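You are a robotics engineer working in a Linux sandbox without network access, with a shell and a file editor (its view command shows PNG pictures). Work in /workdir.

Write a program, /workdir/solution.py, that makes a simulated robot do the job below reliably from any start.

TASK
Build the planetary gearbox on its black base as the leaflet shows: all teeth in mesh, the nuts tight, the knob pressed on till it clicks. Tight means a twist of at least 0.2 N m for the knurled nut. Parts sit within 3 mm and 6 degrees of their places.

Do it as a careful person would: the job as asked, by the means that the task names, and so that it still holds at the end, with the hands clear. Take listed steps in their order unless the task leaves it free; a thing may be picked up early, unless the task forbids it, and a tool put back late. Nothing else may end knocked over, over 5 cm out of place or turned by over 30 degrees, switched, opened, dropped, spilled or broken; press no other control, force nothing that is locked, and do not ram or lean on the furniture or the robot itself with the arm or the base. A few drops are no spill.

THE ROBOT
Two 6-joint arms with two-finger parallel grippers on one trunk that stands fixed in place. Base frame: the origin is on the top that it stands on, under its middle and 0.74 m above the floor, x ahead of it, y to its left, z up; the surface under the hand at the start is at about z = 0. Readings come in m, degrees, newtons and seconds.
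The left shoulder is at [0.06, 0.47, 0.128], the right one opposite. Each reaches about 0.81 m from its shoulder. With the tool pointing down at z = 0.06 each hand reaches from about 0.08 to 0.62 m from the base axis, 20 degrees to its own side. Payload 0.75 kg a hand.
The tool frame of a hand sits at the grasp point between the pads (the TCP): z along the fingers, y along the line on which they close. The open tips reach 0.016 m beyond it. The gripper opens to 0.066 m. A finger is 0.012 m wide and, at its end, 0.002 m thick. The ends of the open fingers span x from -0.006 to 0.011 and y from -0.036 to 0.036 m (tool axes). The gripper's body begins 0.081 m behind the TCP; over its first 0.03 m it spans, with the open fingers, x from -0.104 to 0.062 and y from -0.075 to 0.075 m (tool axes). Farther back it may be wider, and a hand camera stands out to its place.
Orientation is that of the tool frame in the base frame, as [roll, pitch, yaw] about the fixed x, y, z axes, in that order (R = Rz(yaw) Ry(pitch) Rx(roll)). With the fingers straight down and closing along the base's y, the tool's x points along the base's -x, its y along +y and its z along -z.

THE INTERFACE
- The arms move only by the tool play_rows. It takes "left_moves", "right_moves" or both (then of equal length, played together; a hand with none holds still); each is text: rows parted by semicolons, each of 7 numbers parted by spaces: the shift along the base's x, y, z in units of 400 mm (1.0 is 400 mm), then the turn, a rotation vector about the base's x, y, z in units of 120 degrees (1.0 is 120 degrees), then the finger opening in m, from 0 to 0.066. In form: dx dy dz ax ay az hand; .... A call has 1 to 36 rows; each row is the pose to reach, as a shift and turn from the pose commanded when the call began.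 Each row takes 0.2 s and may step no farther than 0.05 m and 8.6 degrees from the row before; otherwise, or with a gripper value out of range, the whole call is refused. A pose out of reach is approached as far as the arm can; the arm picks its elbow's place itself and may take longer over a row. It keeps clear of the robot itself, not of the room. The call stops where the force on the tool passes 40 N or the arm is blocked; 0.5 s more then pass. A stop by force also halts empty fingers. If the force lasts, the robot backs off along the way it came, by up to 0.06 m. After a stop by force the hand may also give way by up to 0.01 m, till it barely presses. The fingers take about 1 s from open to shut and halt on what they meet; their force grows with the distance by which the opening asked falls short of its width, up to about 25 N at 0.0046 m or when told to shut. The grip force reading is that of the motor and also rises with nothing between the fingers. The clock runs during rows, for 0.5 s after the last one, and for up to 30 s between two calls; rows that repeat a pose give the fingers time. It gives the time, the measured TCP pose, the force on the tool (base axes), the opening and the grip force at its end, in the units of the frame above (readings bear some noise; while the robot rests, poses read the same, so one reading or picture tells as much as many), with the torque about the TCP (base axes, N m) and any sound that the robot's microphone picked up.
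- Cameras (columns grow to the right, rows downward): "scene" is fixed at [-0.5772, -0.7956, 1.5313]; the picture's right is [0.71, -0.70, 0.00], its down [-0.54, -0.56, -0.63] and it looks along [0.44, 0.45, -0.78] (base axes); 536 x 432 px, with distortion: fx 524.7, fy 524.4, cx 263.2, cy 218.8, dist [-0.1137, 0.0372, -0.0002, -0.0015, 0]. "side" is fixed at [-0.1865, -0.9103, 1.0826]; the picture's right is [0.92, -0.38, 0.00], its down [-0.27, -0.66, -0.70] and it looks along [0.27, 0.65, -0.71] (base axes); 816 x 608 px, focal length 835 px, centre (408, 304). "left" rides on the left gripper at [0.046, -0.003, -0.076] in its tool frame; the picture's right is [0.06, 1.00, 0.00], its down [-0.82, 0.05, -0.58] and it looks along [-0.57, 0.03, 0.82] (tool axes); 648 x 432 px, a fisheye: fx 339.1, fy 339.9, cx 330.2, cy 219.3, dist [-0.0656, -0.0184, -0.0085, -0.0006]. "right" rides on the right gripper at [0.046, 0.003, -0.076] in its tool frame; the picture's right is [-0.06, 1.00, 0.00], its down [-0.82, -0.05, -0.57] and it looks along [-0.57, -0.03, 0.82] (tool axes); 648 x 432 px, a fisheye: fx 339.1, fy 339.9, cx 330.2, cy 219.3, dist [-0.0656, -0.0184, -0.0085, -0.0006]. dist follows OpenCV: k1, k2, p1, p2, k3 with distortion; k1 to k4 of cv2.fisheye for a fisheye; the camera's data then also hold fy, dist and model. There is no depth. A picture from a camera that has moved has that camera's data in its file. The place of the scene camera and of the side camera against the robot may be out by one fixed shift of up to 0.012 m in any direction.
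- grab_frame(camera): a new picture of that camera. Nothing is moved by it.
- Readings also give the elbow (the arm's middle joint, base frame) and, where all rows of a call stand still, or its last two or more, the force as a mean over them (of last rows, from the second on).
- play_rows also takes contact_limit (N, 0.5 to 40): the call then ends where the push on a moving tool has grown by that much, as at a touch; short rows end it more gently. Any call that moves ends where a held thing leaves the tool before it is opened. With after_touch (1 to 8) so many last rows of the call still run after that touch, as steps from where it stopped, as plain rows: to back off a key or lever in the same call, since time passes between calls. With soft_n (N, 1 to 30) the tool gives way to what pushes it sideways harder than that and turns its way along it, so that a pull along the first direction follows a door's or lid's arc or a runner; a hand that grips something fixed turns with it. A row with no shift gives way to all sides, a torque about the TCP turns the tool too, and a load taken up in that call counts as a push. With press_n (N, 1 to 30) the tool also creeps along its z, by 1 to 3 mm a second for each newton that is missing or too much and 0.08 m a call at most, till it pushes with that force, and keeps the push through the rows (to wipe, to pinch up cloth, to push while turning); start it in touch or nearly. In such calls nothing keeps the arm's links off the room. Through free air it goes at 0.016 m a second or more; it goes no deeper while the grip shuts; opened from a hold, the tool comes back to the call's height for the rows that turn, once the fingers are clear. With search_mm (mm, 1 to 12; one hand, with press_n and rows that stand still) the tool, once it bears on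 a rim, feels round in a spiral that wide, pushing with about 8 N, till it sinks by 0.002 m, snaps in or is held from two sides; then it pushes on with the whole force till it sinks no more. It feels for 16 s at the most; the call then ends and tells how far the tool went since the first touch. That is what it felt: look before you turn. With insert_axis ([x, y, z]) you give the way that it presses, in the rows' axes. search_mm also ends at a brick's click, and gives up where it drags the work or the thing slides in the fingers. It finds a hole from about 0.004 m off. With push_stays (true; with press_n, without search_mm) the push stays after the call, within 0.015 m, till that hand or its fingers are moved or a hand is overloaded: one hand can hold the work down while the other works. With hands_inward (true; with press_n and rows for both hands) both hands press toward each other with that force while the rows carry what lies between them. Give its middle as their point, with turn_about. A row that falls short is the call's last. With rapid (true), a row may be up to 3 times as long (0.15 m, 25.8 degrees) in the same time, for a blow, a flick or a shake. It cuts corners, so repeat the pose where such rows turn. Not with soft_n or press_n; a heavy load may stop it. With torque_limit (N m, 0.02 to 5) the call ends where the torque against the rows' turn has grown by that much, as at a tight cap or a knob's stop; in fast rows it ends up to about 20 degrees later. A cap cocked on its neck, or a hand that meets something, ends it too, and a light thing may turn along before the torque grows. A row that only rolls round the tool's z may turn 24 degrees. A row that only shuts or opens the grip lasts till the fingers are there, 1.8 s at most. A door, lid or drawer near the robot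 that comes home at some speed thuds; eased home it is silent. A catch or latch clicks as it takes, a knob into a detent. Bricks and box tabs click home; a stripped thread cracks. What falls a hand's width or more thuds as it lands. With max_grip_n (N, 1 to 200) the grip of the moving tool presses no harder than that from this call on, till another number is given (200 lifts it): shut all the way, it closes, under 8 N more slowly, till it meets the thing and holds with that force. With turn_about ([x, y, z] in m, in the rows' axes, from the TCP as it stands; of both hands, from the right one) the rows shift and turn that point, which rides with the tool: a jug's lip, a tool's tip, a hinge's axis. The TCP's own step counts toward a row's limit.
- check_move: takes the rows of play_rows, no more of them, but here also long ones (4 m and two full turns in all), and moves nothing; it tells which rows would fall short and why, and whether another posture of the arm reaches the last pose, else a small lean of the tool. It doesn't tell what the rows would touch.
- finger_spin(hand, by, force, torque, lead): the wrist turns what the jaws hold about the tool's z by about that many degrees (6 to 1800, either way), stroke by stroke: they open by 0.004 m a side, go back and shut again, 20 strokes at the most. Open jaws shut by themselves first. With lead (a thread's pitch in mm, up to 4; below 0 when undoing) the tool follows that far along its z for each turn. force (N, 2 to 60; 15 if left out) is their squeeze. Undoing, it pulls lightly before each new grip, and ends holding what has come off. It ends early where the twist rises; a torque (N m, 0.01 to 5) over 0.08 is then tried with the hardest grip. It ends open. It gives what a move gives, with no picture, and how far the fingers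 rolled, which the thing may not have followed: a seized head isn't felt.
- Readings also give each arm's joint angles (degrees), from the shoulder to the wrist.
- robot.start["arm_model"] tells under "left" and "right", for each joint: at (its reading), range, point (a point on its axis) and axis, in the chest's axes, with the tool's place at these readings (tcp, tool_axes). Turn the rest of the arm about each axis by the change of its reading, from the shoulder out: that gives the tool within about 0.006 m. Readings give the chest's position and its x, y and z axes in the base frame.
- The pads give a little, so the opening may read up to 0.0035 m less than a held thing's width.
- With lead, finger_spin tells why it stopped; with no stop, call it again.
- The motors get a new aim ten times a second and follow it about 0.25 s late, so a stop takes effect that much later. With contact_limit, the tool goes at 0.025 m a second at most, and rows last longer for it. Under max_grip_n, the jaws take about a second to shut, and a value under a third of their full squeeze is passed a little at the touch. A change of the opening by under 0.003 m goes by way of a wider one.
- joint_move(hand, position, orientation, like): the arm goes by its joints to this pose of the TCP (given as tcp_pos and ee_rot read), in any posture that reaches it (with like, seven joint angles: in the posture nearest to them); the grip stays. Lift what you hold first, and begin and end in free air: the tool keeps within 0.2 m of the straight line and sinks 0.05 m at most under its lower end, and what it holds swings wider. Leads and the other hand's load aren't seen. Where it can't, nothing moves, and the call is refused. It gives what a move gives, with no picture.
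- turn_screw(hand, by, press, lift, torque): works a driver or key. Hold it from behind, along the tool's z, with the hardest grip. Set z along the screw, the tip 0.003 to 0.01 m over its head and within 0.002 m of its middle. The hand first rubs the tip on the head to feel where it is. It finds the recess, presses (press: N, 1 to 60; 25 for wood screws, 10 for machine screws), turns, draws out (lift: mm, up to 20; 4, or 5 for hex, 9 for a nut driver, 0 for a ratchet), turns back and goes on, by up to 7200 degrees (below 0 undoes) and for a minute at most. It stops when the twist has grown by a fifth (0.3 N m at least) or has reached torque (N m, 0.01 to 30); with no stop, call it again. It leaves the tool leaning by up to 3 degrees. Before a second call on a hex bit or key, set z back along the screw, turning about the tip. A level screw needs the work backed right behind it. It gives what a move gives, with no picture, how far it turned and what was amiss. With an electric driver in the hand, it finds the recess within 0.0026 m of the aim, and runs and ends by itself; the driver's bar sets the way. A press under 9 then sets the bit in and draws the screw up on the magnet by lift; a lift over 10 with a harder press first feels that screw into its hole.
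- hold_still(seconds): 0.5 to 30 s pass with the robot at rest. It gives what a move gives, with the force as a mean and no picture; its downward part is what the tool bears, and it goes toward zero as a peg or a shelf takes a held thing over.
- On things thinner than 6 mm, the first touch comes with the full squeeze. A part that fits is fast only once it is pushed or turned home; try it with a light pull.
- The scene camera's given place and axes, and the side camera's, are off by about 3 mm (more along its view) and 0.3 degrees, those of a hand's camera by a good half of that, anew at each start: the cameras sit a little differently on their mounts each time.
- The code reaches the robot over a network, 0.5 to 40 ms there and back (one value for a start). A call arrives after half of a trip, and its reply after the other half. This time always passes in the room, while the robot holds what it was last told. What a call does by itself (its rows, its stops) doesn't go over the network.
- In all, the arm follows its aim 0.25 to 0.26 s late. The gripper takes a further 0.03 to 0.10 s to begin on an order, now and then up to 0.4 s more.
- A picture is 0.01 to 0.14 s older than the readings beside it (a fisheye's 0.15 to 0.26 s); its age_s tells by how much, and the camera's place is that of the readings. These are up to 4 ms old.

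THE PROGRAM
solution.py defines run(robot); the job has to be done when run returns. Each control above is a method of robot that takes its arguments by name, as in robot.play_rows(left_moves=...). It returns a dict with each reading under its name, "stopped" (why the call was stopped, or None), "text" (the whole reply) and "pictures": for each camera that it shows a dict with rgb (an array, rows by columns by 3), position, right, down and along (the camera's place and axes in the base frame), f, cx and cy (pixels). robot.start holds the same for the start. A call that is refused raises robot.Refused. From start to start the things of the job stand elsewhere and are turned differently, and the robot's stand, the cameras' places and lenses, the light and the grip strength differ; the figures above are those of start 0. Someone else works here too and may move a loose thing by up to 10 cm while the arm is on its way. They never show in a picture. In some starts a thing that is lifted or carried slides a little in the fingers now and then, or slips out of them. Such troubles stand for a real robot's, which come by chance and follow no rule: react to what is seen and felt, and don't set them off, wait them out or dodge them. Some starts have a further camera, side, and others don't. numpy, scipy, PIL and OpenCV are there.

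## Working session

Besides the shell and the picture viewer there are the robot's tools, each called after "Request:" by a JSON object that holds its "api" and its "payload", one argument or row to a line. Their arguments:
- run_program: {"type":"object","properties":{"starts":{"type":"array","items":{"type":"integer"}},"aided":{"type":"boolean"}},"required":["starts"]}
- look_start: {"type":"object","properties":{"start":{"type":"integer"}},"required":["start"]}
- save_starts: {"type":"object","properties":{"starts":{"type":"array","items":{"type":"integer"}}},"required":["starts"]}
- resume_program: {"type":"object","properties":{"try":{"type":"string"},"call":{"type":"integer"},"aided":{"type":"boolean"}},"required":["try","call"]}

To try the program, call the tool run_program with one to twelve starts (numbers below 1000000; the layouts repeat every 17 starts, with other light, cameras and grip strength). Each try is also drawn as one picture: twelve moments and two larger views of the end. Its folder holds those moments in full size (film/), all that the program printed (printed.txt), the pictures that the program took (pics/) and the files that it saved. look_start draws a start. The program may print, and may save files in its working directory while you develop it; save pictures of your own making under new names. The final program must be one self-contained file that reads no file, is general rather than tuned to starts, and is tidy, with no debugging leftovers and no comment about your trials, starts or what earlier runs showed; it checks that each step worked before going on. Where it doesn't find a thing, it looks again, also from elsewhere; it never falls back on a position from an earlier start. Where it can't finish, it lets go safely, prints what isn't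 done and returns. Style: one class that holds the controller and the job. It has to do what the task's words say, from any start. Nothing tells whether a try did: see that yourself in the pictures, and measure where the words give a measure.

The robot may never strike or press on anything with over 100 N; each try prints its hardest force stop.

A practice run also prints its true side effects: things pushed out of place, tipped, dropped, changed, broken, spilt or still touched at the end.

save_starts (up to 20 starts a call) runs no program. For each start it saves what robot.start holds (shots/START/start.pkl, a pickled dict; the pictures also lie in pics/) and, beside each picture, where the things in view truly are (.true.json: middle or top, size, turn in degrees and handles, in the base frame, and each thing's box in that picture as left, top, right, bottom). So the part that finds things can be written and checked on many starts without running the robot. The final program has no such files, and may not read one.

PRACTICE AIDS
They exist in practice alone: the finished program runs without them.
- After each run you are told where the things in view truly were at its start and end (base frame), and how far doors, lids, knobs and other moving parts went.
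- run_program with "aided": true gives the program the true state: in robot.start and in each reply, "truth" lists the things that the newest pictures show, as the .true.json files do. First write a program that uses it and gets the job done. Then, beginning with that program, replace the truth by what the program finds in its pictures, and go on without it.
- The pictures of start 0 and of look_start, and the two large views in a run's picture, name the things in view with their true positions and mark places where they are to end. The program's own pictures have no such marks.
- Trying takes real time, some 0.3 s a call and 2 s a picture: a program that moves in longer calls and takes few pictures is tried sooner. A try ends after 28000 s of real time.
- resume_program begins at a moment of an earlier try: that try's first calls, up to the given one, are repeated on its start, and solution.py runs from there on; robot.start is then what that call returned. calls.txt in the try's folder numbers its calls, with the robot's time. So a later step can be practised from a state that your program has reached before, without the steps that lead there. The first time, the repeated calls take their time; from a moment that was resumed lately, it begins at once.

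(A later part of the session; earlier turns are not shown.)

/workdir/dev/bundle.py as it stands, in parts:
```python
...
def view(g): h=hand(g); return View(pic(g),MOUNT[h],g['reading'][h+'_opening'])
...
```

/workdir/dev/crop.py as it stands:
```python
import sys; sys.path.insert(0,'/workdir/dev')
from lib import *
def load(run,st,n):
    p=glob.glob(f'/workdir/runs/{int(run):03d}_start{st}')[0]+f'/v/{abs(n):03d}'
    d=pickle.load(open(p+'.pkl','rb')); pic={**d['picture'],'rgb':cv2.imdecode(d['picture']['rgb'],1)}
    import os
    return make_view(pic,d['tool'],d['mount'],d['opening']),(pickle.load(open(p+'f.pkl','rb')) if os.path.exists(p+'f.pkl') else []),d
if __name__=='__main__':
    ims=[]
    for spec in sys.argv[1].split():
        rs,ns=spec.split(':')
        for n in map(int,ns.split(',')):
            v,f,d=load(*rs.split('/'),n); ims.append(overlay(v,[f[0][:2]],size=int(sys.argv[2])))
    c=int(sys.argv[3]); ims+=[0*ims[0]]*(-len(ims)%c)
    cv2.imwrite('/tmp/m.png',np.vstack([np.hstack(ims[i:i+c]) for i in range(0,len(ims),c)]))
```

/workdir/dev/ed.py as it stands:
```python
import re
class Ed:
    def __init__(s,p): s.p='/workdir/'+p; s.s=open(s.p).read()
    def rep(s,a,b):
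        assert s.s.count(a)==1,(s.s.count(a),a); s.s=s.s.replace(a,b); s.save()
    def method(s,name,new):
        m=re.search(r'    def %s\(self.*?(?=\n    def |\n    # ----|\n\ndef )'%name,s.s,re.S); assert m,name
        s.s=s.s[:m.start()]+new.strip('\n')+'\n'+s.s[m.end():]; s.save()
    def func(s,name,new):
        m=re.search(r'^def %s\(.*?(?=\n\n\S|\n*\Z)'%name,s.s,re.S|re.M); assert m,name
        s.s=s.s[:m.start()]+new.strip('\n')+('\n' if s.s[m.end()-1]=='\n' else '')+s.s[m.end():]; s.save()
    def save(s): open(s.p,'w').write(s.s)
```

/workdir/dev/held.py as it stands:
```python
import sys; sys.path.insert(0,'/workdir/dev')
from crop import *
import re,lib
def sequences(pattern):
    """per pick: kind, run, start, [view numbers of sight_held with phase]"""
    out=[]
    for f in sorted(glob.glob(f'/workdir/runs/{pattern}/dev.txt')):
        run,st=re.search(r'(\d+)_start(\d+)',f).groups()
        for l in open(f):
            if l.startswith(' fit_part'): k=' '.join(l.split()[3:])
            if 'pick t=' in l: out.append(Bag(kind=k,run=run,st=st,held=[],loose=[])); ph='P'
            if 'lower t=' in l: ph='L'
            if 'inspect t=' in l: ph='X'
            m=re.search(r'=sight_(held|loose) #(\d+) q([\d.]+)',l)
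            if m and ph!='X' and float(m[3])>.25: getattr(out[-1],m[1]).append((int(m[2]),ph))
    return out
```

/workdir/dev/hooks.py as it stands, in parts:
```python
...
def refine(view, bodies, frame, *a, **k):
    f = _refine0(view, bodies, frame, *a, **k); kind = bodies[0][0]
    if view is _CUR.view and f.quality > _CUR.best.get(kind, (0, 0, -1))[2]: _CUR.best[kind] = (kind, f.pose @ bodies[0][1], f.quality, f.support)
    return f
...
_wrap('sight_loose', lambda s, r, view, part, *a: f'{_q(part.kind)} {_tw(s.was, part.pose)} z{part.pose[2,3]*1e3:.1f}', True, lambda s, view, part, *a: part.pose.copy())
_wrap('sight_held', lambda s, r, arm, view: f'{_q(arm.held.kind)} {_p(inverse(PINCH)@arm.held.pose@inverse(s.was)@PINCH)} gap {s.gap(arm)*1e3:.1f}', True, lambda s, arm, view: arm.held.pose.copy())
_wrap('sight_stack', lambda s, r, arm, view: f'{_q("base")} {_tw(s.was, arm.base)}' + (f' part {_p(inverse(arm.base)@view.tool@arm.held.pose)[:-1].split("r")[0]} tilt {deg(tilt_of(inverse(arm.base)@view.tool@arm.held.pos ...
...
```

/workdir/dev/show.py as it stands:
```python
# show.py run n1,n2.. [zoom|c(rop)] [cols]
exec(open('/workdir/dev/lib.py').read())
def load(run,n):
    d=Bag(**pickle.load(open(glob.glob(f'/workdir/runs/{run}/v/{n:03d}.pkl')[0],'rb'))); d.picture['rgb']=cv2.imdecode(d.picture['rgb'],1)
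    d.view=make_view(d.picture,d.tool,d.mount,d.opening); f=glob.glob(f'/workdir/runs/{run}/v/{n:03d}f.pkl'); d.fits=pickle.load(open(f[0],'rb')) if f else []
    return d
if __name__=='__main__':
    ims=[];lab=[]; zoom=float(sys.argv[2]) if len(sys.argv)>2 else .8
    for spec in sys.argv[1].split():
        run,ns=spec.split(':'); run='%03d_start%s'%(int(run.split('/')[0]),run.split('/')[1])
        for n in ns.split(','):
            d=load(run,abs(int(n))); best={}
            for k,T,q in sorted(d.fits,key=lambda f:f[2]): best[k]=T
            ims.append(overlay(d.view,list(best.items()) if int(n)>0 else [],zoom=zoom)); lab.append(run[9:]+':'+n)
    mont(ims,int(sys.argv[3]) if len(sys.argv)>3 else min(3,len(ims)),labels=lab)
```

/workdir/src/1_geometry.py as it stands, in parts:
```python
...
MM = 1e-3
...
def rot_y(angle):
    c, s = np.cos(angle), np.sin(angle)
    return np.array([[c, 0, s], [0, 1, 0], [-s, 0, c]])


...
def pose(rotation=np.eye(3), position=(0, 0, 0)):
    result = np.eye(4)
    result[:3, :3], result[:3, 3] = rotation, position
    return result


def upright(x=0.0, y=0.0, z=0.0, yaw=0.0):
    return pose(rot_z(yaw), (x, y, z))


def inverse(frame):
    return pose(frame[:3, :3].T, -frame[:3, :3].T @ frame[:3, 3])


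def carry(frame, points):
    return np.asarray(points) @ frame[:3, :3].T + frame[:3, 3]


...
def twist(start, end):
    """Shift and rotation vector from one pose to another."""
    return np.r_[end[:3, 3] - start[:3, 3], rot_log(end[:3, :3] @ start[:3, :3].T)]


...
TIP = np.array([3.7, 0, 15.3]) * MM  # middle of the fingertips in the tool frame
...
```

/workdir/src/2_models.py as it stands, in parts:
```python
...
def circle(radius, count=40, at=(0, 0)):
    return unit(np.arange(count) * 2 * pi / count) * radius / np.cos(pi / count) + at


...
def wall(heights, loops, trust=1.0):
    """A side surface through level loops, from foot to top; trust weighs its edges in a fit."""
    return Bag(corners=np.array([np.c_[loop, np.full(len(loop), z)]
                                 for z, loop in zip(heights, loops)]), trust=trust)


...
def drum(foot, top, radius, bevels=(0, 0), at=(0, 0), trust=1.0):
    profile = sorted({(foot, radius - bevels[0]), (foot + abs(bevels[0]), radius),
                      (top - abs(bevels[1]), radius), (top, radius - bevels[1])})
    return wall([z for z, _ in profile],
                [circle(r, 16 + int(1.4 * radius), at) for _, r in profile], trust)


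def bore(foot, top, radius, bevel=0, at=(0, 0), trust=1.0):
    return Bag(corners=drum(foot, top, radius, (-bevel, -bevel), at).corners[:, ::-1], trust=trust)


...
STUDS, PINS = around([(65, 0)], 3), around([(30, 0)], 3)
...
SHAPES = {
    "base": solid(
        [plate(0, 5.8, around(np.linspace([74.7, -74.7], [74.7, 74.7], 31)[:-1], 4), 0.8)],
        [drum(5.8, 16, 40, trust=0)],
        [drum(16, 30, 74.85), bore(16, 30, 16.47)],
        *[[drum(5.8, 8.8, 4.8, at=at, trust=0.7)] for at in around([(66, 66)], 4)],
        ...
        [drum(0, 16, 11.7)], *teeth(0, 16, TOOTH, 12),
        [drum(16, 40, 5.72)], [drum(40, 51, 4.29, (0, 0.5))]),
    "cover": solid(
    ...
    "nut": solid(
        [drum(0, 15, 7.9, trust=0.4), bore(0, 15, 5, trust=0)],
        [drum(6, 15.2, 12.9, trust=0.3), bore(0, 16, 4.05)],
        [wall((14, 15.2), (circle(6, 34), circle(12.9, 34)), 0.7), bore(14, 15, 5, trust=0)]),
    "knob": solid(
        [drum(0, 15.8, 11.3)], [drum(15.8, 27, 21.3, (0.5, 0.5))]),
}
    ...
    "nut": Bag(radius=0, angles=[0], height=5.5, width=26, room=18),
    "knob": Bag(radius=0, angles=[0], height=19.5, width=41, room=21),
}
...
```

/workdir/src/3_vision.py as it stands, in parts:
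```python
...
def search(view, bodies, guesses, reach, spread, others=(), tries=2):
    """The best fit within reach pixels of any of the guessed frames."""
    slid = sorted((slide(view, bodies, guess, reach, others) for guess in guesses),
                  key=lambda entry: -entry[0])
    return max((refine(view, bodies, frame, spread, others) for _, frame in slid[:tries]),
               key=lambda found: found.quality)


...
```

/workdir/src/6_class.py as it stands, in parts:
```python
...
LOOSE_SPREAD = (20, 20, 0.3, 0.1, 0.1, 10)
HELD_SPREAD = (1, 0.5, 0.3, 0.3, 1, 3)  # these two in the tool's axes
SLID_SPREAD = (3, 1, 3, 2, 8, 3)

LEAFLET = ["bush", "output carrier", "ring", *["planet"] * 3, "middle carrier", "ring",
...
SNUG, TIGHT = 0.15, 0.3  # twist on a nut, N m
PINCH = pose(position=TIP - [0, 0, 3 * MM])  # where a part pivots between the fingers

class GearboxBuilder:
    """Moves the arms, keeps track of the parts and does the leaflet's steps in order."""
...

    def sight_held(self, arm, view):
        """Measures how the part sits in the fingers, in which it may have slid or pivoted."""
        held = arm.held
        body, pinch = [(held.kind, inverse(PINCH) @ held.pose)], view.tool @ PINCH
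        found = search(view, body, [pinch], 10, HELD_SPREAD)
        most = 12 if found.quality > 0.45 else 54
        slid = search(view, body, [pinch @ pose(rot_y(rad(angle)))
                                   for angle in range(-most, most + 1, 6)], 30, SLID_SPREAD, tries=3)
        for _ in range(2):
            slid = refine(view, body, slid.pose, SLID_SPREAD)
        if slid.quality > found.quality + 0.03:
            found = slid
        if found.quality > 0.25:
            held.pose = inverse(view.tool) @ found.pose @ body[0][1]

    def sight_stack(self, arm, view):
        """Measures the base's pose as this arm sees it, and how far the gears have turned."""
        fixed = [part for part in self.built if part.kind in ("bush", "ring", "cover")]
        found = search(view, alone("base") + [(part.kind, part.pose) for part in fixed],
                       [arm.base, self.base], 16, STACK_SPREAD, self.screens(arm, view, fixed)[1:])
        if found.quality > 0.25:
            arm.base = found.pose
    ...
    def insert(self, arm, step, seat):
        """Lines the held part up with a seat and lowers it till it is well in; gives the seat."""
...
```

```bash
cd /workdir && python - <<'E'
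import sys; sys.path.insert(0,'dev')
from ed import Ed
e=Ed('src/2_models.py')
e.rep('[drum(16, 40, 5.72)], [drum(40, 51, 4.29, (0, 0.5))]','[drum(16, 40, 5.9)], [drum(40, 51.3, 4.4)]')
e.rep('''        [drum(0, 15, 7.9, trust=0.4), bore(0, 15, 5, trust=0)],
        [drum(6, 15.2, 12.9, trust=0.3), bore(0, 16, 4.05)],
        [wall((14, 15.2), (circle(6, 34), circle(12.9, 34)), 0.7), bore(14, 15, 5, trust=0)]),''','''        [drum(0, 7, 7.9, trust=0.6), bore(0, 7, 5, trust=0)],
        [drum(6, 15, 13, trust=0.3), bore(0, 16, 4.12)],
        [wall((14, 15), (circle(6, 34), circle(13, 34)), 0.5), bore(14, 15, 5, trust=0)]),''')
e.rep('[drum(0, 15.8, 11.3)], [drum(15.8, 27, 21.3, (0.5, 0.5))]','[drum(0, 16, 11.3)], [drum(16, 30, 21.4, (1, 1.5))]')
e.rep('height=19.5, width=41','height=20, width=41')
e=Ed('src/6_class.py')
e.rep('''HELD_SPREAD = (1, 0.5, 0.3, 0.3, 1, 3)  # these two in the tool's axes
SLID_SPREAD = (3, 1, 3, 2, 8, 3)
''','''HELD_SPREAD = (1, 0.5, 0.05, 0.1, 0.2, 3)  # in the tool's axes
SLID_SPREAD = (3, 1, 0.12, 0.5, 8, 3)  # with z along the camera's line of sight
''')
e.rep('PINCH = pose(position=TIP - [0, 0, 3 * MM])  # where a part pivots between the fingers','PINCH = TIP - [0, 0, 4 * MM]  # where a part pivots between the fingers')
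e.method('sight_held','''
    def sight_held(self, arm, view):
        """Measures how the part sits in the fingers; a slide is believed where it fits far better."""
        held, fits = arm.held, []
        for slant, spread, pivots in (0, HELD_SPREAD, [0]), (-26, SLID_SPREAD, range(-54, 55, 6)):
            pinch = pose(rot_y(rad(slant)), PINCH)
            body = [(held.kind, inverse(pinch) @ held.pose)]
            fit = search(view, body, [view.tool @ pinch @ pose(rot_y(rad(angle))) for angle in pivots],
                         10 - slant, spread, tries=4)
            for _ in range(2):
                fit = refine(view, body, fit.pose, spread,
                             prior=pose(fit.pose[:3, :3], carry(view.tool, PINCH)))
            fit.pose = inverse(view.tool) @ fit.pose @ body[0][1]
            fits.append(fit)
        firm, slid = fits
        doubt = 0.07 + 0.15 * abs(twist(held.pose, slid.pose)[4])
        found = slid if slid.quality > firm.quality + doubt else firm
        if found.quality > 0.2:
            held.pose = found.pose
        return fits
''')
E
sed -i 's/inverse(PINCH)@arm.held.pose@inverse(s.was)@PINCH/pose(position=-PINCH)@arm.held.pose@inverse(s.was)@pose(position=PINCH)/' dev/hooks.py
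cat > dev/t_held.py <<'E'
from held import *
import collections
P=pose(position=PINCH); stats=collections.defaultdict(list)
for s in sequences(sys.argv[1]):
    if not s.held or (len(sys.argv)>2 and s.kind not in sys.argv[2]): continue
    arm=Bag(held=load(s.run,s.st,s.held[0][0])[2]['held']); row=''
    if s.kind=='knob' and int(s.run)<20: arm.held.pose=arm.held.pose@upright(z=-.003)
    H0=arm.held.pose
    for n,ph in s.held:
        v,f,d=load(s.run,s.st,n); was=arm.held.pose; a,b=GearboxBuilder.sight_held(None,arm,v)
        t=twist(np.eye(4),inverse(P)@b.pose@inverse(was)@P); u=twist(np.eye(4),inverse(P)@a.pose@inverse(was)@P)
        if b.quality>a.quality+.05 or a.quality<.27 or abs(u[0])>.002: row+=f' {ph}#{n} {a.quality:.2f}({u[0]*1e3:.0f})/{b.quality:.2f}({t[0]*1e3:.0f},{t[2]*1e3:.0f},r{deg(t[4]):.0f})'+'*'*(arm.held.pose is b.pose)
        if ph=='P': tot=twist(np.eye(4),inverse(P)@arm.held.pose@inverse(H0)@P)
    stats[s.kind].append([tot[0]*1e3,tot[2]*1e3,deg(tot[4]),a.quality])
    if row: print(s.run,s.st,s.kind[:4],row[:200])
for k,x in stats.items(): print(k,np.median(x,0),np.percentile(abs(x-np.median(x,0)),90,axis=0))
E
cd dev; time python t_held.py '01[579]_*'
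```

```text
015 0 bush  P#5 0.59(-0)/0.64(0,-0,r0)
015 0 ring  P#17 0.12(2)/0.27(1,1,r-35) P#18 0.19(3)/0.33(1,1,r-34) L#19 0.19(2)/0.60(1,2,r-31)*
015 0 plan  L#33 0.56(-0)/0.61(-0,-0,r4)
015 0 plan  L#40 0.33(-1)/0.56(0,-1,r-12)* L#43 0.59(-0)/0.66(0,-1,r-1)
015 0 nut  P#94 0.44(0)/0.50(0,0,r2) P#95 0.41(0)/0.47(0,0,r2) L#97 0.36(-2)/0.53(-1,-0,r6)*
015 12 bush  P#5 0.49(0)/0.54(-0,0,r1)
015 12 plan  P#30 0.37(2)/0.43(1,1,r-2)
015 12 plan  P#58 0.59(-0)/0.64(0,-0,r1)
015 5 outp  P#10 0.37(1)/0.47(0,1,r1)*
015 6 bush  L#7 0.59(0)/0.64(0,-0,r1) L#13 0.46(0)/0.69(-0,-0,r-7)*
017 1 bush  P#3 0.59(1)/0.67(1,1,r-1)*
017 1 outp  P#10 0.55(4)/0.29(1,2,r-35)
017 1 plan  P#70 0.42(1)/0.48(1,1,r3)
017 10 outp  P#11 0.61(-2)/0.61(-2,-0,r-1)
017 10 nut  L#122 0.37(-0)/0.58(0,0,r-4)*
017 10 nut  L#129 0.43(-4)/0.41(-3,-1,r-1)
017 13 sun  L#86 0.22(3)/0.39(-1,-1,r-15)*
017 13 sun  P#92 0.20(5)/0.41(-0,-0,r-17)* P#93 0.38(-0)/0.55(1,0,r-3)*
017 13 cove  L#119 0.35(-0)/0.41(0,-1,r-1)
017 13 nut  P#123 0.57(-0)/0.62(0,0,r2)
017 2 bush  P#3 0.51(-1)/0.57(-1,0,r-1) P#5 0.55(-0)/0.61(-0,-0,r-0)
017 2 ring  P#52 0.48(-1)/0.54(-1,-1,r-1) P#53 0.50(-0)/0.55(-0,-1,r0) L#54 0.46(-0)/0.52(-0,-1,r-0)
017 2 nut  P#114 0.44(1)/0.50(1,0,r2) L#117 0.37(-4)/0.52(-3,-2,r-3)*
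017 2 nut  P#128 0.36(1)/0.42(1,0,r2) L#131 0.17(2)/0.52(-4,-2,r-2)*
017 2 nut  P#143 0.39(-0)/0.45(-0,-0,r0)
017 2 nut  L#159 0.34(-3)/0.45(-3,-1,r-2)*
017 2 nut  L#173 0.33(-3)/0.48(-2,-1,r-3)* L#175 0.21(1)/0.35(-6,-3,r-4)* L#177 0.21(-1)/0.24(12,-7,r56) L#178 0.19(0)/0.21(13,-7,r54) L#179 0.19(0)/0.23(14,-7,r53) L#180 0.20(0)/0.27(11,-7,r59) L#181 0.18(-0)/
017 3 midd  L#47 0.53(-0)/0.58(-0,-1,r4)
017 3 plan  P#57 0.40(1)/0.45(1,1,r-0)
017 3 sun  L#105 0.35(0)/0.46(-1,-0,r7)*
017 3 nut  P#126 0.39(1)/0.56(1,0,r4)*
017 3 nut  L#135 0.41(-3)/0.57(-2,-1,r-3)*
017 3 nut  L#149 0.46(-3)/0.57(-2,-1,r-3)*
017 3 nut  P#160 0.31(-0)/0.45(0,0,r5)* L#163 0.29(-3)/0.46(-2,-1,r-3)* L#164 0.47(-0)/0.53(0,-0,r-4) L#165 0.44(0)/0.56(0,-0,r-4)*
017 3 nut  L#191 0.44(-3)/0.44(-2,-1,r-1) L#195 0.41(-0)/0.47(0,0,r-3) L#196 0.40(-0)/0.46(0,0,r-3) L#197 0.39(0)/0.46(0,0,r-3) L#198 0.39(0)/0.47(0,0,r-2)
017 3 nut  P#203 0.32(1)/0.49(1,1,r4)* L#205 0.25(-4)/0.50(-4,-2,r-3)*
017 3 nut  L#219 0.21(-1)/0.65(-5,-3,r-2)*
017 4 bush  P#3 0.52(0)/0.60(0,1,r-1)*
017 4 midd  P#45 0.47(0)/0.55(0,0,r1)*
017 4 ring  P#51 0.46(-1)/0.57(-1,-1,r-0)*
017 4 sun  L#81 0.29(-3)/0.47(-0,-0,r-11)*
017 4 cove  P#88 0.47(1)/0.53(0,1,r-1)
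017 4 nut  L#110 0.30(-2)/0.50(-2,-1,r-3)*
017 4 nut  P#122 0.53(0)/0.61(0,0,r2)* L#124 0.26(-1)/0.42(-1,-1,r-5)*
017 4 nut  P#135 0.35(2)/0.55(2,1,r3)* L#138 0.27(-1)/0.36(-1,-1,r-6)*
017 4 nut  P#143 0.51(0)/0.62(0,0,r2)* L#145 0.33(-2)/0.51(-2,-1,r-4)*
017 4 nut  L#159 0.24(-2)/0.40(-2,-1,r-3)* L#166 0.37(-0)/0.42(-0,-0,r-0)
017 4 nut  P#171 0.56(0)/0.63(0,0,r1)* L#173 0.25(0)/0.55(-3,-2,r-3)*
017 4 nut  P#184 0.35(0)/0.45(0,0,r2)* L#187 0.23(-2)/0.49(-2,-1,r-5)*
017 4 nut  L#201 0.35(-2)/0.51(-2,-1,r-2)*
017 6 outp  P#12 0.39(-0)/0.45(0,-1,r0)
017 6 plan  L#37 0.26(1)/0.48(0,-1,r-12)* L#38 0.53(0)/0.59(0,-0,r1) L#39 0.56(0)/0.61(0,-0,r-0)
017 6 cove  P#114 0.35(-1)/0.41(-0,-1,r-0)
017 6 nut  P#123 0.45(1)/0.52(1,0,r2)*
017 7 bush  P#3 0.65(0)/0.70(0,0,r-1) L#6 0.18(-3)/0.47(-0,-0,r18)* L#9 0.34(-0)/0.43(-0,-0,r5)*
017 7 plan  P#27 0.47(-0)/0.54(0,-1,r-0) P#28 0.54(0)/0.59(0,-1,r0)
017 7 midd  P#52 0.47(0)/0.58(0,0,r1)*
017 7 nut  L#116 0.54(-1)/0.61(-1,-1,r-1) L#118 0.55(-0)/0.60(-0,-0,r-0) L#119 0.53(-0)/0.59(0,-0,r-0) L#122 0.50(-0)/0.56(-0,-0,r2) L#123 0.51(0)/0.57(0,-0,r1) L#124 0.50(-0)/0.58(-0,-0,r2)*
017 7 nut  L#130 0.46(-3)/0.46(-2,-1,r0)
017 7 nut  P#141 0.49(-0)/0.55(-0,-0,r2) L#144 0.53(-2)/0.64(-2,-1,r-2)*
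017 7 nut  L#158 0.45(-3)/0.41(-2,-1,r-0) L#160 0.43(0)/0.48(0,0,r-4)
017 7 nut  L#172 0.43(-4)/0.61(-3,-2,r-2)*
017 7 nut  L#186 0.48(-4)/0.58(-3,-2,r-3)*
017 7 nut  L#200 0.46(-4)/0.60(-3,-1,r-2)*
019 11 bush  P#3 0.35(2)/0.41(2,1,r2) L#6 0.33(-0)/0.42(-1,-1,r-17)
019 11 ring  P#18 0.48(1)/0.59(1,2,r3)*
019 11 nut  P#118 0.27(1)/0.51(1,0,r4)*
019 12 plan  P#23 0.32(-1)/0.38(-0,-1,r-2) P#24 0.35(-0)/0.43(0,-1,r-1)* P#25 0.47(0)/0.54(0,-1,r1) L#26 0.53(-0)/0.58(0,-0,r0)
019 12 nut  P#95 0.44(1)/0.52(1,0,r2)* L#101 0.35(-1)/0.43(-0,-0,r4)*
019 12 nut  P#134 0.47(0)/0.55(-0,0,r-5)*
019 13 outp  P#10 0.65(-0)/0.74(-0,-1,r0)*
019 13 midd  P#45 0.50(0)/0.58(0,0,r1)
019 13 nut  P#91 0.44(2)/0.58(2,1,r2)*
019 13 knob  P#144 0.60(-0)/0.66(-1,-0,r4) P#145 0.56(-0)/0.62(-0,-0,r2)
019 14 bush  P#3 0.42(-0)/0.49(-0,0,r0)* L#6 0.33(-1)/0.50(-0,-0,r8)*
019 14 nut  P#120 0.45(1)/0.53(1,1,r2)*
019 14 knob  P#169 0.49(-0)/0.58(-0,-0,r-1)*
019 15 plan  P#65 0.58(-0)/0.64(-0,-1,r1)
019 16 outp  P#33 0.53(3)/0.41(3,1,r-1)
019 16 ring  P#39 0.53(1)/0.65(1,2,r-0)*
019 16 plan  P#45 0.38(1)/0.45(1,1,r-2)
019 16 plan  P#60 0.37(1)/0.54(1,1,r2)* P#61 0.56(-0)/0.63(-0,1,r0)
019 16 plan  L#82 0.29(0)/0.57(-1,-0,r15)*
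019 16 plan  P#98 0.27(-0)/0.29(0,0,r-3)
019 18 bush  P#3 0.58(1)/0.67(0,1,r-1)* L#6 0.21(-0)/0.44(-2,-0,r24)* L#7 0.21(2)/0.57(-0,-1,r-19)*
019 18 outp  P#13 0.42(-1)/0.57(-1,-1,r-0)*
019 18 plan  P#71 0.42(-2)/0.42(-2,-1,r-1)
019 18 plan  P#98 0.36(1)/0.42(1,1,r-1)
019 23 midd  P#44 0.45(-2)/0.52(-1,-1,r-1) P#46 0.52(-0)/0.57(0,-1,r0)
019 23 plan  L#60 0.41(-0)/0.59(-0,-0,r7)*
019 23 nut  L#94 0.47(0)/0.52(-0,-0,r-3)
019 3 plan  P#37 0.47(2)/0.55(1,1,r-1)*
019 3 ring  P#51 0.60(-1)/0.65(-0,-1,r-0) P#52 0.58(-0)/0.64(-0,-1,r0) L#53 0.55(-0)/0.61(0,-1,r0)
019 3 plan  P#57 0.35(1)/0.41(0,1,r-0)
019 3 nut  P#125 0.52(-3)/0.53(-2,-1,r0)
019 3 knob  P#143 0.50(2)/0.56(1,1,r2) P#144 0.30(3)/0.45(-1,0,r13)*
019 5 bush  P#3 0.49(1)/0.55(1,1,r0) L#6 0.42(-0)/0.54(-0,0,r-6)*
019 5 nut  P#102 0.46(1)/0.55(1,0,r2)*
019 8 bush  P#3 0.42(1)/0.55(1,1,r0)* P#5 0.39(1)/0.46(0,0,r-16)
019 8 ring  P#20 0.53(1)/0.61(1,1,r0)*
019 8 nut  P#127 0.53(-2)/0.50(-2,-1,r1) L#129 0.36(0)/0.58(-0,0,r-9)*
019 8 knob  P#150 0.35(0)/0.48(-2,-1,r9)*
019 9 bush  P#3 0.59(1)/0.69(1,1,r-1)*
019 9 ring  P#41 0.54(-1)/0.60(-1,-1,r-0) P#42 0.53(0)/0.59(0,-1,r-0)
019 9 plan  P#83 0.56(0)/0.61(0,-0,r2)
019 9 plan  P#97 0.55(-0)/0.60(0,-1,r0) L#98 0.55(-0)/0.62(0,-1,r0)
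019 9 sun  L#105 0.43(-0)/0.51(-0,-0,r-3)*
bush [ 0.12  0.05 -0.67  0.56] [1.01 0.64 1.5  0.17]
output carrier [ 0.13 -0.08  0.28  0.61] [2.25 0.67 1.21 0.11]
ring [-0.11 -0.01  0.23  0.58] [0.7  0.43 0.66 0.09]
planet [ 0.13 -0.04 -0.5   0.6 ] [0.98 0.21 0.89 0.1 ]
middle carrier [-0.12 -0.09  0.33  0.54] [1.   0.26 0.96 0.07]
sun [ 0.1  -0.04  0.1   0.47] [0.92 0.06 0.96 0.08]
cover [ 0.26  0.02 -0.42  0.48] [1.05 0.22 0.49 0.11]
nut [0.   0.05 0.83 0.52] [1.1  0.3  1.46 0.12]
knob [-0.23 -0.02  0.94  0.57] [ 1.46  0.29 10.59  0.15]
real	4m21.411s
user	4m17.528s
sys	0m1.125s
```

```bash
cd /workdir && python - <<'E'
import sys; sys.path.insert(0,'dev')
from ed import Ed
e=Ed('src/6_class.py')
e.rep('''SLID_SPREAD = (3, 1, 0.12, 0.5, 8, 3)  # with z along the camera's line of sight
''','''SLID_SPREAD = (3, 1, 3, 2, 8, 3)  # with z along the camera's line of sight
SMALL_SLID_SPREAD = (3, 1, 0.12, 0.5, 8, 3)  # a small part's picture does not tell its distance
''')
e.rep('''        for slant, spread, pivots in (0, HELD_SPREAD, [0]), (-26, SLID_SPREAD, range(-54, 55, 6)):
''','''        free = SLID_SPREAD if SHAPES[held.kind].radius > 25 * MM else SMALL_SLID_SPREAD
        for slant, spread, pivots in (0, HELD_SPREAD, [0]), (-26, free, range(-54, 55, 6)):
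''')
E
cd dev; sed -i "s/def m_knob(.*/def m_knob(z=16.,R=21.4,c0=1.,c1=1.5,r=20.): return [[drum(0,z,11.3)],[drum(z,30,R,(c0,c1))],[drum(29,30,r,trust=.6)]]/" t_dims.py; for r in 18.5 19.3 20.2 21.; do sed "s/r=20\.)/r=$r)/" t_dims.py > /tmp/td.py; PYTHONPATH=. python /tmp/td.py | sed -n 2p; done; python t_held.py '015_start0' ring
```

```text
015 0 ring  P#17 0.12(2)/0.31(2,-1,r-36)* P#18 0.40(-0)/0.66(-1,4,r7)*
ring [  0.23   1.7  -14.5    0.62] [ 0.14  1.6  14.53  0.01]Traceback (most recent call last):
  File "/tmp/td.py", line 1, in <module>
    from held import *
  File "/workdir/dev/held.py", line 2, in <module>
    from crop import *
  File "/workdir/dev/crop.py", line 2, in <module>
    from lib import *
  File "/workdir/dev/lib.py", line 3, in <module>
    for f in sorted(glob.glob('/workdir/src/[0-9]_*.py')): exec(compile(open(f).read(),f,'exec'))
                                                           ~~~~^^^^^^^^^^^^^^^^^^^^^^^^^^^^^^^^^^
  File "/workdir/src/1_geometry.py", line 10, in <module>
    import cv2
ModuleNotFoundError: No module named 'cv2'
Traceback (most recent call last):
  File "/tmp/td.py", line 1, in <module>
    from held import *
  File "/workdir/dev/held.py", line 2, in <module>
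    from crop import *
  File "/workdir/dev/crop.py", line 2, in <module>
    from lib import *
  File "/workdir/dev/lib.py", line 3, in <module>
    for f in sorted(glob.glob('/workdir/src/[0-9]_*.py')): exec(compile(open(f).read(),f,'exec'))
                                                           ~~~~^^^^^^^^^^^^^^^^^^^^^^^^^^^^^^^^^^
  File "/workdir/src/1_geometry.py", line 10, in <module>
    import cv2
ModuleNotFoundError: No module named 'cv2'
Traceback (most recent call last):
  File "/tmp/td.py", line 1, in <module>
    from held import *
  File "/workdir/dev/held.py", line 2, in <module>
    from crop import *
  File "/workdir/dev/crop.py", line 2, in <module>
    from lib import *
  File "/workdir/dev/lib.py", line 3, in <module>
    for f in sorted(glob.glob('/workdir/src/[0-9]_*.py')): exec(compile(open(f).read(),f,'exec'))
                                                           ~~~~^^^^^^^^^^^^^^^^^^^^^^^^^^^^^^^^^^
  File "/workdir/src/1_geometry.py", line 10, in <module>
    import cv2
ModuleNotFoundError: No module named 'cv2'
Traceback (most recent call last):
  File "/tmp/td.py", line 1, in <module>
    from held import *
  File "/workdir/dev/held.py", line 2, in <module>
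    from crop import *
  File "/workdir/dev/crop.py", line 2, in <module>
    from lib import *
  File "/workdir/dev/lib.py", line 3, in <module>
    for f in sorted(glob.glob('/workdir/src/[0-9]_*.py')): exec(compile(open(f).read(),f,'exec'))
                                                           ~~~~^^^^^^^^^^^^^^^^^^^^^^^^^^^^^^^^^^
  File "/workdir/src/1_geometry.py", line 10, in <module>
    import cv2
ModuleNotFoundError: No module named 'cv2'
```

```bash
cd /workdir/dev; for r in 18.5 19.3 20.2 21.; do sed "s/r=20\.)/r=$r)/" t_dims.py > td.py; python td.py | sed -n 2p; done; rm td.py
```

```text
{'z': 16.0, 'R': 21.4, 'c0': 1.0, 'c1': 1.5, 'r': 18.9} 0.3474181174111377
{'z': 16.0, 'R': 21.4, 'c0': 1.0, 'c1': 1.5, 'r': 20.1} 0.45377245577338177
{'z': 16.8, 'R': 21.6, 'c0': 1.4, 'c1': 1.5, 'r': 20.3} 0.46012238750791706
{'z': 18.4, 'R': 21.6, 'c0': 1.0, 'c1': 1.1, 'r': 20.7} 0.47654414695322017
```

```bash
cd /workdir && python - <<'E'
import sys; sys.path.insert(0,'dev')
from ed import Ed
e=Ed('src/2_models.py')
e.rep('[drum(0, 16, 11.3)], [drum(16, 30, 21.4, (1, 1.5))]','[drum(0, 18, 11.3)], [drum(18, 30, 21.6, (1, 1.1))], [drum(29, 30, 20.6, trust=0.6)]')
E
cd dev; python t_held.py '019_*' knob; cd ..; sed -n '/fit_part t=510/,/fit_part t=681/p' runs/019_start16/dev.txt | cut -c1-140 | grep -v "^ *\. " | head -60
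```

```text
019 3 knob  P#143 0.40(2)/0.49(1,1,r3)*
019 5 knob  P#160 0.62(0)/0.67(0,0,r1)
knob [ 0.57  0.1  -0.2   0.55] [1.79 0.32 3.62 0.16]
 fit_part t=510 c=406 planet
  =plan right cost 5 from [175.9 40.8] lean 0 q [77 41 66  0 72 -8]
  pick t=510 c=406 right planet
   =sight_loose #77 q0.67/488 [-1.9 -1.8 0.6]r[0.0 -0.0 0.6] z0.6
   =sight_loose #78 q0.62/574 [0.1 -0.1 0.2]r[0.0 0.0 -0.1] z0.7
   =settle[4] [0.5 -0.8 -0.2]r[-0.2 0.1 -0.2]
   =fingers[1] 23.0 -> 32.1 30.3N
   =sight_held #79 q0.47/369 [0.2 -0.0 0.5]r[0.2 -0.7 0.5] gap 32.1
  =carry_over[1] [57 30 61  0 87 61]
  insert t=541 c=425 right planet
   =sight_held #80 q0.62/495 [0.3 0.0 -0.7]r[-0.0 -0.5 -0.3] gap 32.1
   =sight_rotor #80 q0.60/118 [-0.8 0.6 37.0]r[-0.0 -0.0 -178.0]
   =sight_stack #80 q0.52/1666 [-1.3 0.4 -0.8]r[0.5 0.4 0.5] part [-28.6 3.0 120.2] tilt 1.4
   =sight_held #81 q0.62/502 [0.0 -0.0 0.1]r[-0.1 -0.1 0.0] gap 32.1
   =sight_rotor #81 q0.53/159 [-0.8 0.6 37.0]r[-0.0 -0.0 -176.1]
   =sight_stack #81 q0.49/1694 [0.5 -0.5 0.8]r[-0.0 -0.1 -0.1] part [-29.9 -0.9 87.5] tilt 0.1
   lower t=548 c=432 right
   =sight_held #82 q0.61/496 [-0.2 -0.1 -1.1]r[-0.6 16.2 -0.5] gap 32.1
   =sight_rotor #82 q0.42/140 [-1.0 -0.7 37.0]r[-0.0 -0.0 -179.0]
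   =sight_stack #82 q0.49/1683 [0.1 0.1 -0.3]r[-0.4 -0.2 -0.1] part [-31.6 -1.3 71.3] tilt 16.2
   =sight_held #83 q0.64/524 [0.0 0.0 -0.1]r[0.0 -0.2 0.0] gap 32.1
   =sight_rotor #83 q0.55/181 [-1.2 -0.3 37.0]r[-0.0 -0.0 -178.5]
   =sight_stack #83 q0.49/1670 [-0.0 0.5 -0.1]r[0.1 0.0 0.0] part [-32.1 -2.1 80.3] tilt 16.2
   =sight_held #84 q0.64/528 [0.1 0.0 -0.3]r[0.1 -0.3 0.0] gap 32.1
   =sight_rotor #84 q0.46/98 [-1.0 -0.2 37.0]r[-0.0 -0.0 -177.7]
   =sight_stack #84 q0.48/1622 [-0.4 -0.6 -0.5]r[-0.0 0.1 -0.1] part [-29.2 -0.5 90.1] tilt 0.3
   lower t=585 c=463 right
   =sight_held #85 q0.61/499 [-0.2 0.0 0.4]r[-0.1 0.6 0.1] gap 32.1
   =sight_rotor #85 q0.52/99 [0.1 -0.7 37.0]r[-0.0 -0.0 -176.7]
   =sight_stack #85 q0.48/1632 [-0.1 -0.1 0.1]r[0.3 -0.0 0.2] part [-29.9 -0.6 72.9] tilt 0.8
  =insert[61] True
  inspect t=617 c=489 right planet
   =sight_rotor #86 q0.41/457 [-0.4 -0.2 37.0]r[-0.0 -0.0 -177.7]
   =sight_stack #86 q0.52/1867 [0.0 0.4 -0.0]r[-0.0 0.0 0.0]
  =inspect[2] #86 q0.24/144 [0.0 -0.1 6.2]r[-0.1 0.7 0.8]
  =settle[2] [0.6 -0.7 -0.3]r[0.1 0.0 0.0]
  =look_for[2] co kn nu nu nu pl pl su
  =plan left cost 16 from [296.3 238.5] lean -24 q [-45  24 100   1  79   3]
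  pick t=632 c=501 left planet
   =sight_loose #88 q0.66/453 [-0.2 0.1 0.2]r[-0.0 0.0 -0.0] z0.2
   =sight_loose #89 q0.65/544 [-0.3 -0.0 0.2]r[0.0 0.0 -0.1] z0.4
   =settle [0.2 -0.5 -0.9]r[-0.2 0.2 0.0]
   =fingers[1] 23.0 -> 32.1 30.5N
   =sight_held #90 q0.52/394 [-0.3 0.1 0.2]r[-0.4 -0.2 -0.2] gap 32.1
  =carry_over[2] [-64  43  43  13  72 147]
  insert t=656 c=516 left planet
   =sight_held #91 q0.64/478 [0.2 -0.0 -0.8]r[0.6 -0.7 0.3] gap 32.1
   =sight_rotor #91 q0.30/125 [-0.4 -0.2 37.0]r[-0.0 -0.0 -177.7]
   =sight_stack #91 q0.59/1131 [-1.4 -0.1 -0.3]r[-0.1 -0.0 -0.2] part [16.7 -25.4 109.3] tilt 1.9
   =sight_held #92 q0.71/530 [0.1 -0.0 -0.2]r[0.2 0.2 0.1] gap 32.1
   =sight_rotor #92 q0.30/131 [0.7 0.3 37.0]r[-0.0 -0.0 -169.7]
   =sight_stack #92 q0.59/1225 [-0.0 0.6 0.2]r[0.0 0.0 -0.1] part [14.8 -25.1 90.0] tilt 0.5
   =sight_held #93 q0.71/535 [-0.0 0.0 -0.0]r[0.1 0.1 0.0] gap 32.1
   =sight_rotor #93 q0.26/106 [0.7 0.3 37.0]r[-0.0 -0.0 -169.7]
   =sight_stack #93 q0.58/1250 [0.3 -0.2 -0.4]r[-0.1 -0.1 -0.0] part [19.9 -23.0 91.1] tilt 0.3
   lower t=667 c=526 left
   =sight_held #94 q0.69/510 [0.0 0.0 0.0]r[-0.4 -0.0 -0.1] gap 32.1
   =sight_rotor #94 q0.51/224 [1.0 0.6 37.0]r[-0.0 -0.0 -173.6]
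   =sight_stack #94 q0.59/1362 [-0.1 0.2 0.2]r[-0.2 0.4 0.2] part [19.3 -21.9 67.4] tilt 0.1
  =insert[16] True
```

```bash
cd /workdir && python dev/show.py "19/16:76,81,82,85,-86,-87" 0.75 3;  sed -n '/fit_part t=510/,/pick t=632/p' runs/019_start16/dev.txt | grep "^ *\. " | awk '{print $2,$3,$4,$8}' | tr -d '[]' | tr '\n' ';'
```

```text
-0.8 -0.2 22.7 -0.5;-0.3 0.6 21.0 -2.2;0.8 -0.2 18.6 -0.7;0.3 -0.2 14.4 -0.9;0.2 0.5 13.9 -3.8;-0.0 0.8 13.9 -5.0;-0.3 0.4 13.6 -4.7;0.5 0.5 12.3 -7.7;1.5 0.6 12.0 -8.3;0.7 0.0 11.9 -0.0;0.4 -0.1 12.1 -3.2;0.1 0.1 11.9 -6.4;0.2 0.1 11.8 -9.0;0.3 0.4 11.6 -8.8;1.4 0.2 11.0 -8.4;0.8 -0.1 10.7 -0.9;0.8 0.1 10.7 -3.0;0.9 0.2 10.7 -5.1;1.0 0.2 10.7 -7.1;1.0 0.2 10.7 -8.5;1.7 1.0 10.6 -9.0;0.8 0.2 9.9 0.0;0.9 0.3 9.9 0.0;0.5 -0.0 28.3 -4.4;-1.1 0.3 22.2 0.0;-0.2 0.4 19.6 -0.9;0.9 -0.8 16.8 -1.0;0.5 -0.1 15.1 -2.4;-0.6 0.4 14.6 -4.4;0.2 1.3 14.6 -1.5;0.2 1.3 14.4 -4.2;-0.3 0.5 14.4 -2.9;-0.3 0.3 14.6 -5.2;0.4 0.2 14.7 -5.3;-0.1 0.1 14.4 -2.6;-0.3 -0.1 14.2 -2.8;-0.9 -0.2 13.8 -4.7;-1.1 -0.1 14.0 -4.5;-0.4 0.7 14.4 -5.3;-0.0 0.3 14.3 -2.2;-0.7 -1.0 14.3 -1.3;-0.7 -1.0 14.6 -4.5;-0.2 0.1 14.3 -4.7;-0.5 0.2 14.0 -0.8;
```

View /tmp/m.png

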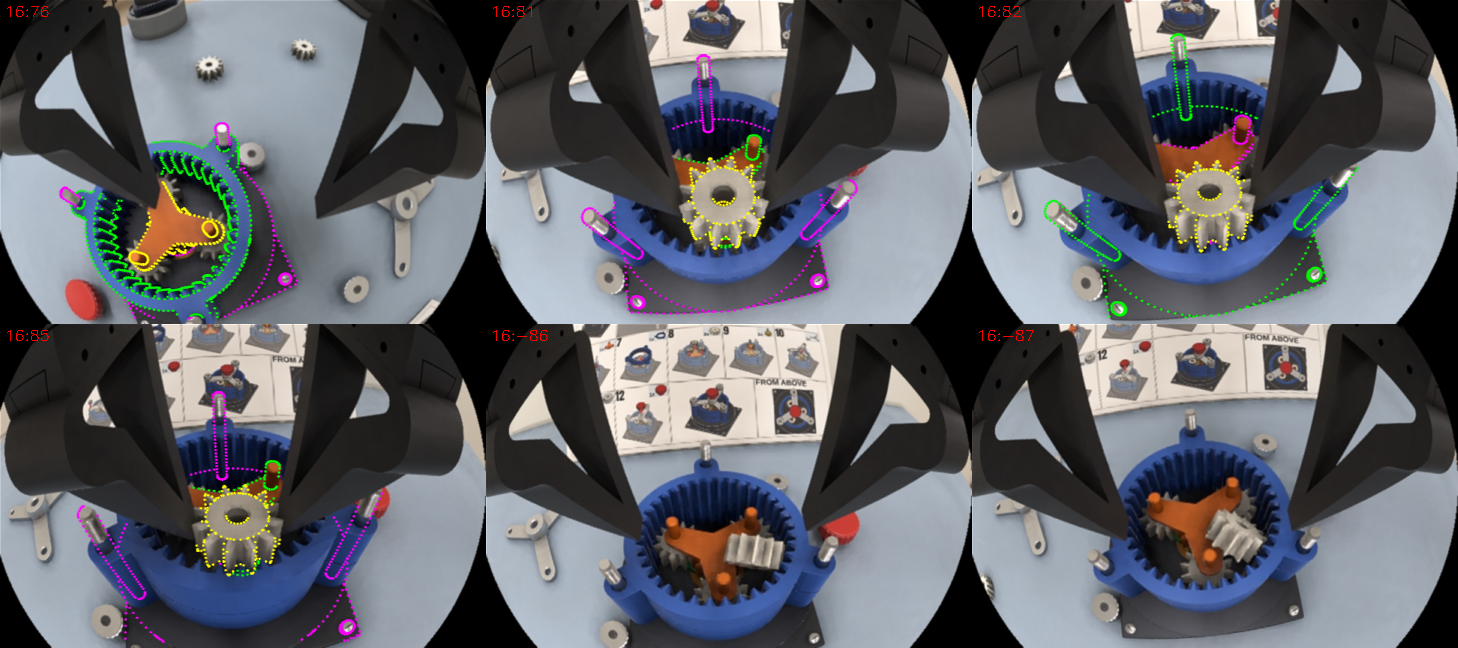

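```bash
cd /workdir/dev && cat > t_pins.py <<'E'
from held import *
rows=[]
for f in sorted(glob.glob(f'/workdir/runs/{sys.argv[1]}/dev.txt')):
    run,st=re.search(r'(\d+)_start(\d+)',f).groups(); L=open(f).read().split('\n')
    for i,l in enumerate(L):
        if l.startswith(' fit_part'): k=l.split()[3]
        if 'lower t=' in l and k=='planet':
            tr=[];j=i+1
            while L[j].strip()[0] in '.!':
                if L[j].strip()[0]=='.': tr.append(np.array(re.findall(r'-?[\d.]+',L[j].split('.',1)[1]),float)[:6])
                j+=1
            m=re.search(r'#(\d+)',L[j])
            if not m: continue
            d=pickle.load(open(f[:-7]+f'v/{int(m[1]):03d}.pkl','rb')); tr=np.array(tr)
            ring=[p for p in d['built'] if p.kind=='ring'][-1]; car=d['rotor'][0]; at=(inverse(d['arm'].base)@d['tool']@d['held'].pose)[:2,3]
            pins=carry(car.pose,np.c_[PINS*MM,np.zeros(3)])[:,:2]; pin=pins[np.argmin(norm(pins-at,axis=1))]
            stall=tr[tr[:,5]<-4.2,2]
            rows.append((car.kind[0],len(d['rotor']),round(norm(pin-ring.pose[:2,3])*1e3,1),round(norm(pin)*1e3,1),len(tr),f'{run}/{st}',stall[[0,-1]] if len(stall) else ''))
for c in 'om':
    R=[r for r in rows if r[0]==c]; print(c,len(R),np.percentile([r[2] for r in R],[2,15,50,85,98]),np.percentile([r[3] for r in R],[2,15,50,85,98]))
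    for r in R:
        if r[4]>9: print('  ',*r[1:])
E
python t_pins.py '01[579]_*'
```

```text
o 75 [29.65 29.9  30.2  30.5  31.26] [29.7 29.9 30.2 30.5 30.9]
   3 30.2 30.3 16 015/0 [7.6 6.3]
   1 31.4 30.7 11 017/1 
   1 32.2 31.6 23 017/6 [21.3 12.6]
   1 30.8 30.2 22 017/6 [15.3 15.7]
   2 29.9 30.7 26 017/6 [8.8 7. ]
   1 30.4 30.4 17 017/7 [14.7 14.5]
   1 30.5 30.5 19 017/7 [14.7 14.8]
   2 30.0 30.1 11 019/12 [14.3 14.3]
   3 30.3 30.5 40 019/14 [9.1 9.1]
   2 30.2 29.8 13 019/23 [18.2 14.8]
   3 29.9 29.7 10 019/9 [17.8 17.8]
m 77 [28.7 29.5 30.2 30.9 31.2] [28.75 29.5  30.3  30.9  31.2 ]
   3 30.2 30.3 22 015/12 [11.9 10.1]
   3 29.5 29.5 20 015/12 [10.5 10.2]
   3 29.5 29.6 29 015/12 [21.9 10.1]
   3 29.1 29.1 19 015/12 [11.8 10.3]
   3 29.4 29.5 19 015/12 [11.5  9.8]
   3 30.2 30.2 10 017/1 [34.6 28.7]
   3 29.9 30.0 25 017/13 [15.4 14.8]
   3 30.5 30.5 27 017/2 [6.6 6. ]
   3 30.7 30.6 22 017/3 [29.7 14.2]
   3 30.5 30.5 32 017/4 [10.2  6.4]
   1 30.0 30.2 14 017/7 [14.4 10. ]
   1 30.2 30.3 13 019/11 [9.5 9.2]
   2 30.5 30.4 46 019/11 [10.1 10.4]
   1 29.7 29.7 12 019/13 [18.3  9.4]
   1 30.9 30.8 23 019/16 [13.9 10.6]
   1 31.1 31.0 21 019/16 [28.3 14.3]
   2 30.9 30.9 17 019/16 [15.1 14.1]
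   2 30.9 30.9 11 019/16 [15.6  9. ]
   1 30.8 30.8 22 019/18 [14.2 14.4]
   1 29.7 29.6 11 019/9 [14.2 14.2]
```

```bash
cd /workdir && for s in 23 13 8; do grep -B2 -A1 "force on the tool" runs/019_start$s/dev.txt | cut -c1-150; done; sed -n '/fit_part t=886/,/fit_part t=1228/p' runs/019_start23/dev.txt | grep "=roll.* \(300\|80\) [TF]" | grep -v "\] -300" | cut -c1-140; for f in runs/01[579]_*/dev.txt; do echo -n "$(echo $f | sed 's/.*start//;s/\/.*//'):$(grep -m1 =get_bearings $f | sed 's/.*(.\[//;s/ 0.0\].*//') "; done
```

```text
   =roll[2] -189 True [285.8 53.8 96.0] ax[-1.7 6.2] q5 -145.8 gap 41.7 T[0.34, 0.13, -0.97] F[-19.6, -20.6, -4.6] []
   !! play_rows 1159.6 stopped in row 7 (right hand): the arm was blocked (hand on something outside)
   !! play_rows 1163.0 stopped in row 6 (right hand): the force on the tool passed its limit at 42 N
   inspect t=1163 c=838 right nut
    =sight_stack #121 q0.50/1081 [-0.2 1.5 -0.4]r[0.4 0.1 -0.1]
   =inspect[2] #121 q0.42/228 [-0.2 -0.2 -0.9]r[0.8 -1.1 0.1]
   !! play_rows 1167.2 stopped in row 4 (right hand): the force on the tool passed its limit at 40 N
   !! play_rows 1170.4 stopped in row 5 (right hand): the force on the tool passed its limit at 42 N
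   =roll[2] -2 True [284.1 51.4 109.8] ax[0.7 5.7] q5 -150.1 gap 39.2 T[-0.26, 0.01, -0.04] F[7.3, 16.0, 4.2] []
   =inspect[2] #137 q0.33/138 [-0.3 -0.4 -0.7]r[2.0 -1.3 -0.7]
   =roll[2] 300 True [414.2 -53.2 108.1] ax[0.6 -1.4] q5 150.1 gap 24.3 T[-0.03, -0.11, 0.01] F[-0.2, 0.0, 1.9] []
   !! play_rows 1312.9 stopped in row 11 (right hand): the force on the tool passed its limit at 40 N
   =roll[2] -301 False [414.3 -42.6 99.7] ax[0.6 -1.3] q5 -11.2 gap 39.7 T[0.0, 0.03, -0.02] F[-2.4, -1.7, -0.7] []
  pick t=1081 c=805 right nut
   =sight_loose #125 q0.39/144 [-0.6 3.2 0.8]r[0.0 0.0 0.1] z0.8
   !! play_rows 1098.5 stopped in row 3 (right hand): the force on the tool passed its limit at 40 N
   =sight_loose #126 q0.42/188 [0.4 -0.5 1.2]r[0.0 0.0 10.2] z2.0
   =roll[2] 300 True [308.5 54.4 110.6] ax[5.3 7.4] q5 150.1 gap 23.6 T[0.34, -0.16, 0.02] F[0.4, -1.5, -2.5] []
   =roll[2] 300 True [308.5 54.3 108.3] ax[5.0 7.3] q5 150.4 gap 23.3 T[0.24, -0.22, 0.07] F[-1.8, -2.4, -2.1] []
   =roll[2] 300 True [308.1 53.3 116.8] ax[5.0 7.2] q5 149.9 gap 23.2 T[0.19, -0.16, 0.03] F[-7.3, -15.9, 0.5] []
   =roll[2] 300 True [307.8 53.7 117.5] ax[5.6 7.7] q5 151.0 gap 23.2 T[0.17, -0.21, 0.02] F[1.0, 2.1, 0.1] []
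   =roll[2] 300 True [308.1 51.8 116.9] ax[5.2 6.9] q5 150.4 gap 23.4 T[0.06, -0.23, 0.04] F[0.4, -4.5, 2.5] []
   =roll[2] 300 True [307.9 52.7 112.7] ax[5.5 7.8] q5 151.0 gap 23.6 T[0.1, -0.11, 0.02] F[1.4, 1.6, -0.5] []
   =roll[2] 300 False [302.4 54.2 118.0] ax[4.7 7.0] q5 123.2 gap 16.1 T[0.2, 0.01, -0.01] F[0.3, 0.5, -0.5] []
   =roll[2] 300 False [303.9 52.4 107.2] ax[3.4 7.6] q5 -125.5 gap 23.7 T[-0.41, 0.22, -0.11] F[7.0, 15.3, 8.9] []
   =roll[2] 80 True [307.2 52.4 104.3] ax[2.9 7.8] q5 38.5 gap 23.5 T[-0.59, -0.15, 0.12] F[4.9, 12.0, 3.3] []
   =roll[2] 300 False [307.7 52.5 110.6] ax[4.2 8.2] q5 -140.7 gap 23.9 T[-0.44, 0.03, -0.31] F[7.3, 17.3, 8.5] []
   =roll[2] 80 False [309.4 54.2 111.4] ax[3.6 8.2] q5 -0.3 gap 23.4 T[-0.28, 0.06, -0.13] F[6.5, 14.2, 5.7] []
   =roll[2] 80 False [309.3 55.0 112.6] ax[5.5 8.8] q5 2.5 gap 23.6 T[0.28, -0.2, -0.04] F[-5.8, -11.7, -6.2] []
0:201.9 -52.7 12:342.8 -50.6 5:349.5 -53.9 6:342.2 -3.6 1:346.9 52.9 10:304.6 -46.5 13:350.1 -53.1 2:352.2 -48.1 3:345.1 -49.2 4:348.2 -50.8 6:342.1 -3.2 7:344.2 -43.3 11:240.1 -47.3 12:342.5 -51.2 13:350.0 -53.2 14:300.0 -4.3 15:341.0 50.1 16:357.1 -44.6 18:346.9 52.4 23:342.6 -3.1 3:345.3 -48.4 5:349.7 -54.0 8:346.4 -47.3 9:345.1 -50.3 
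```

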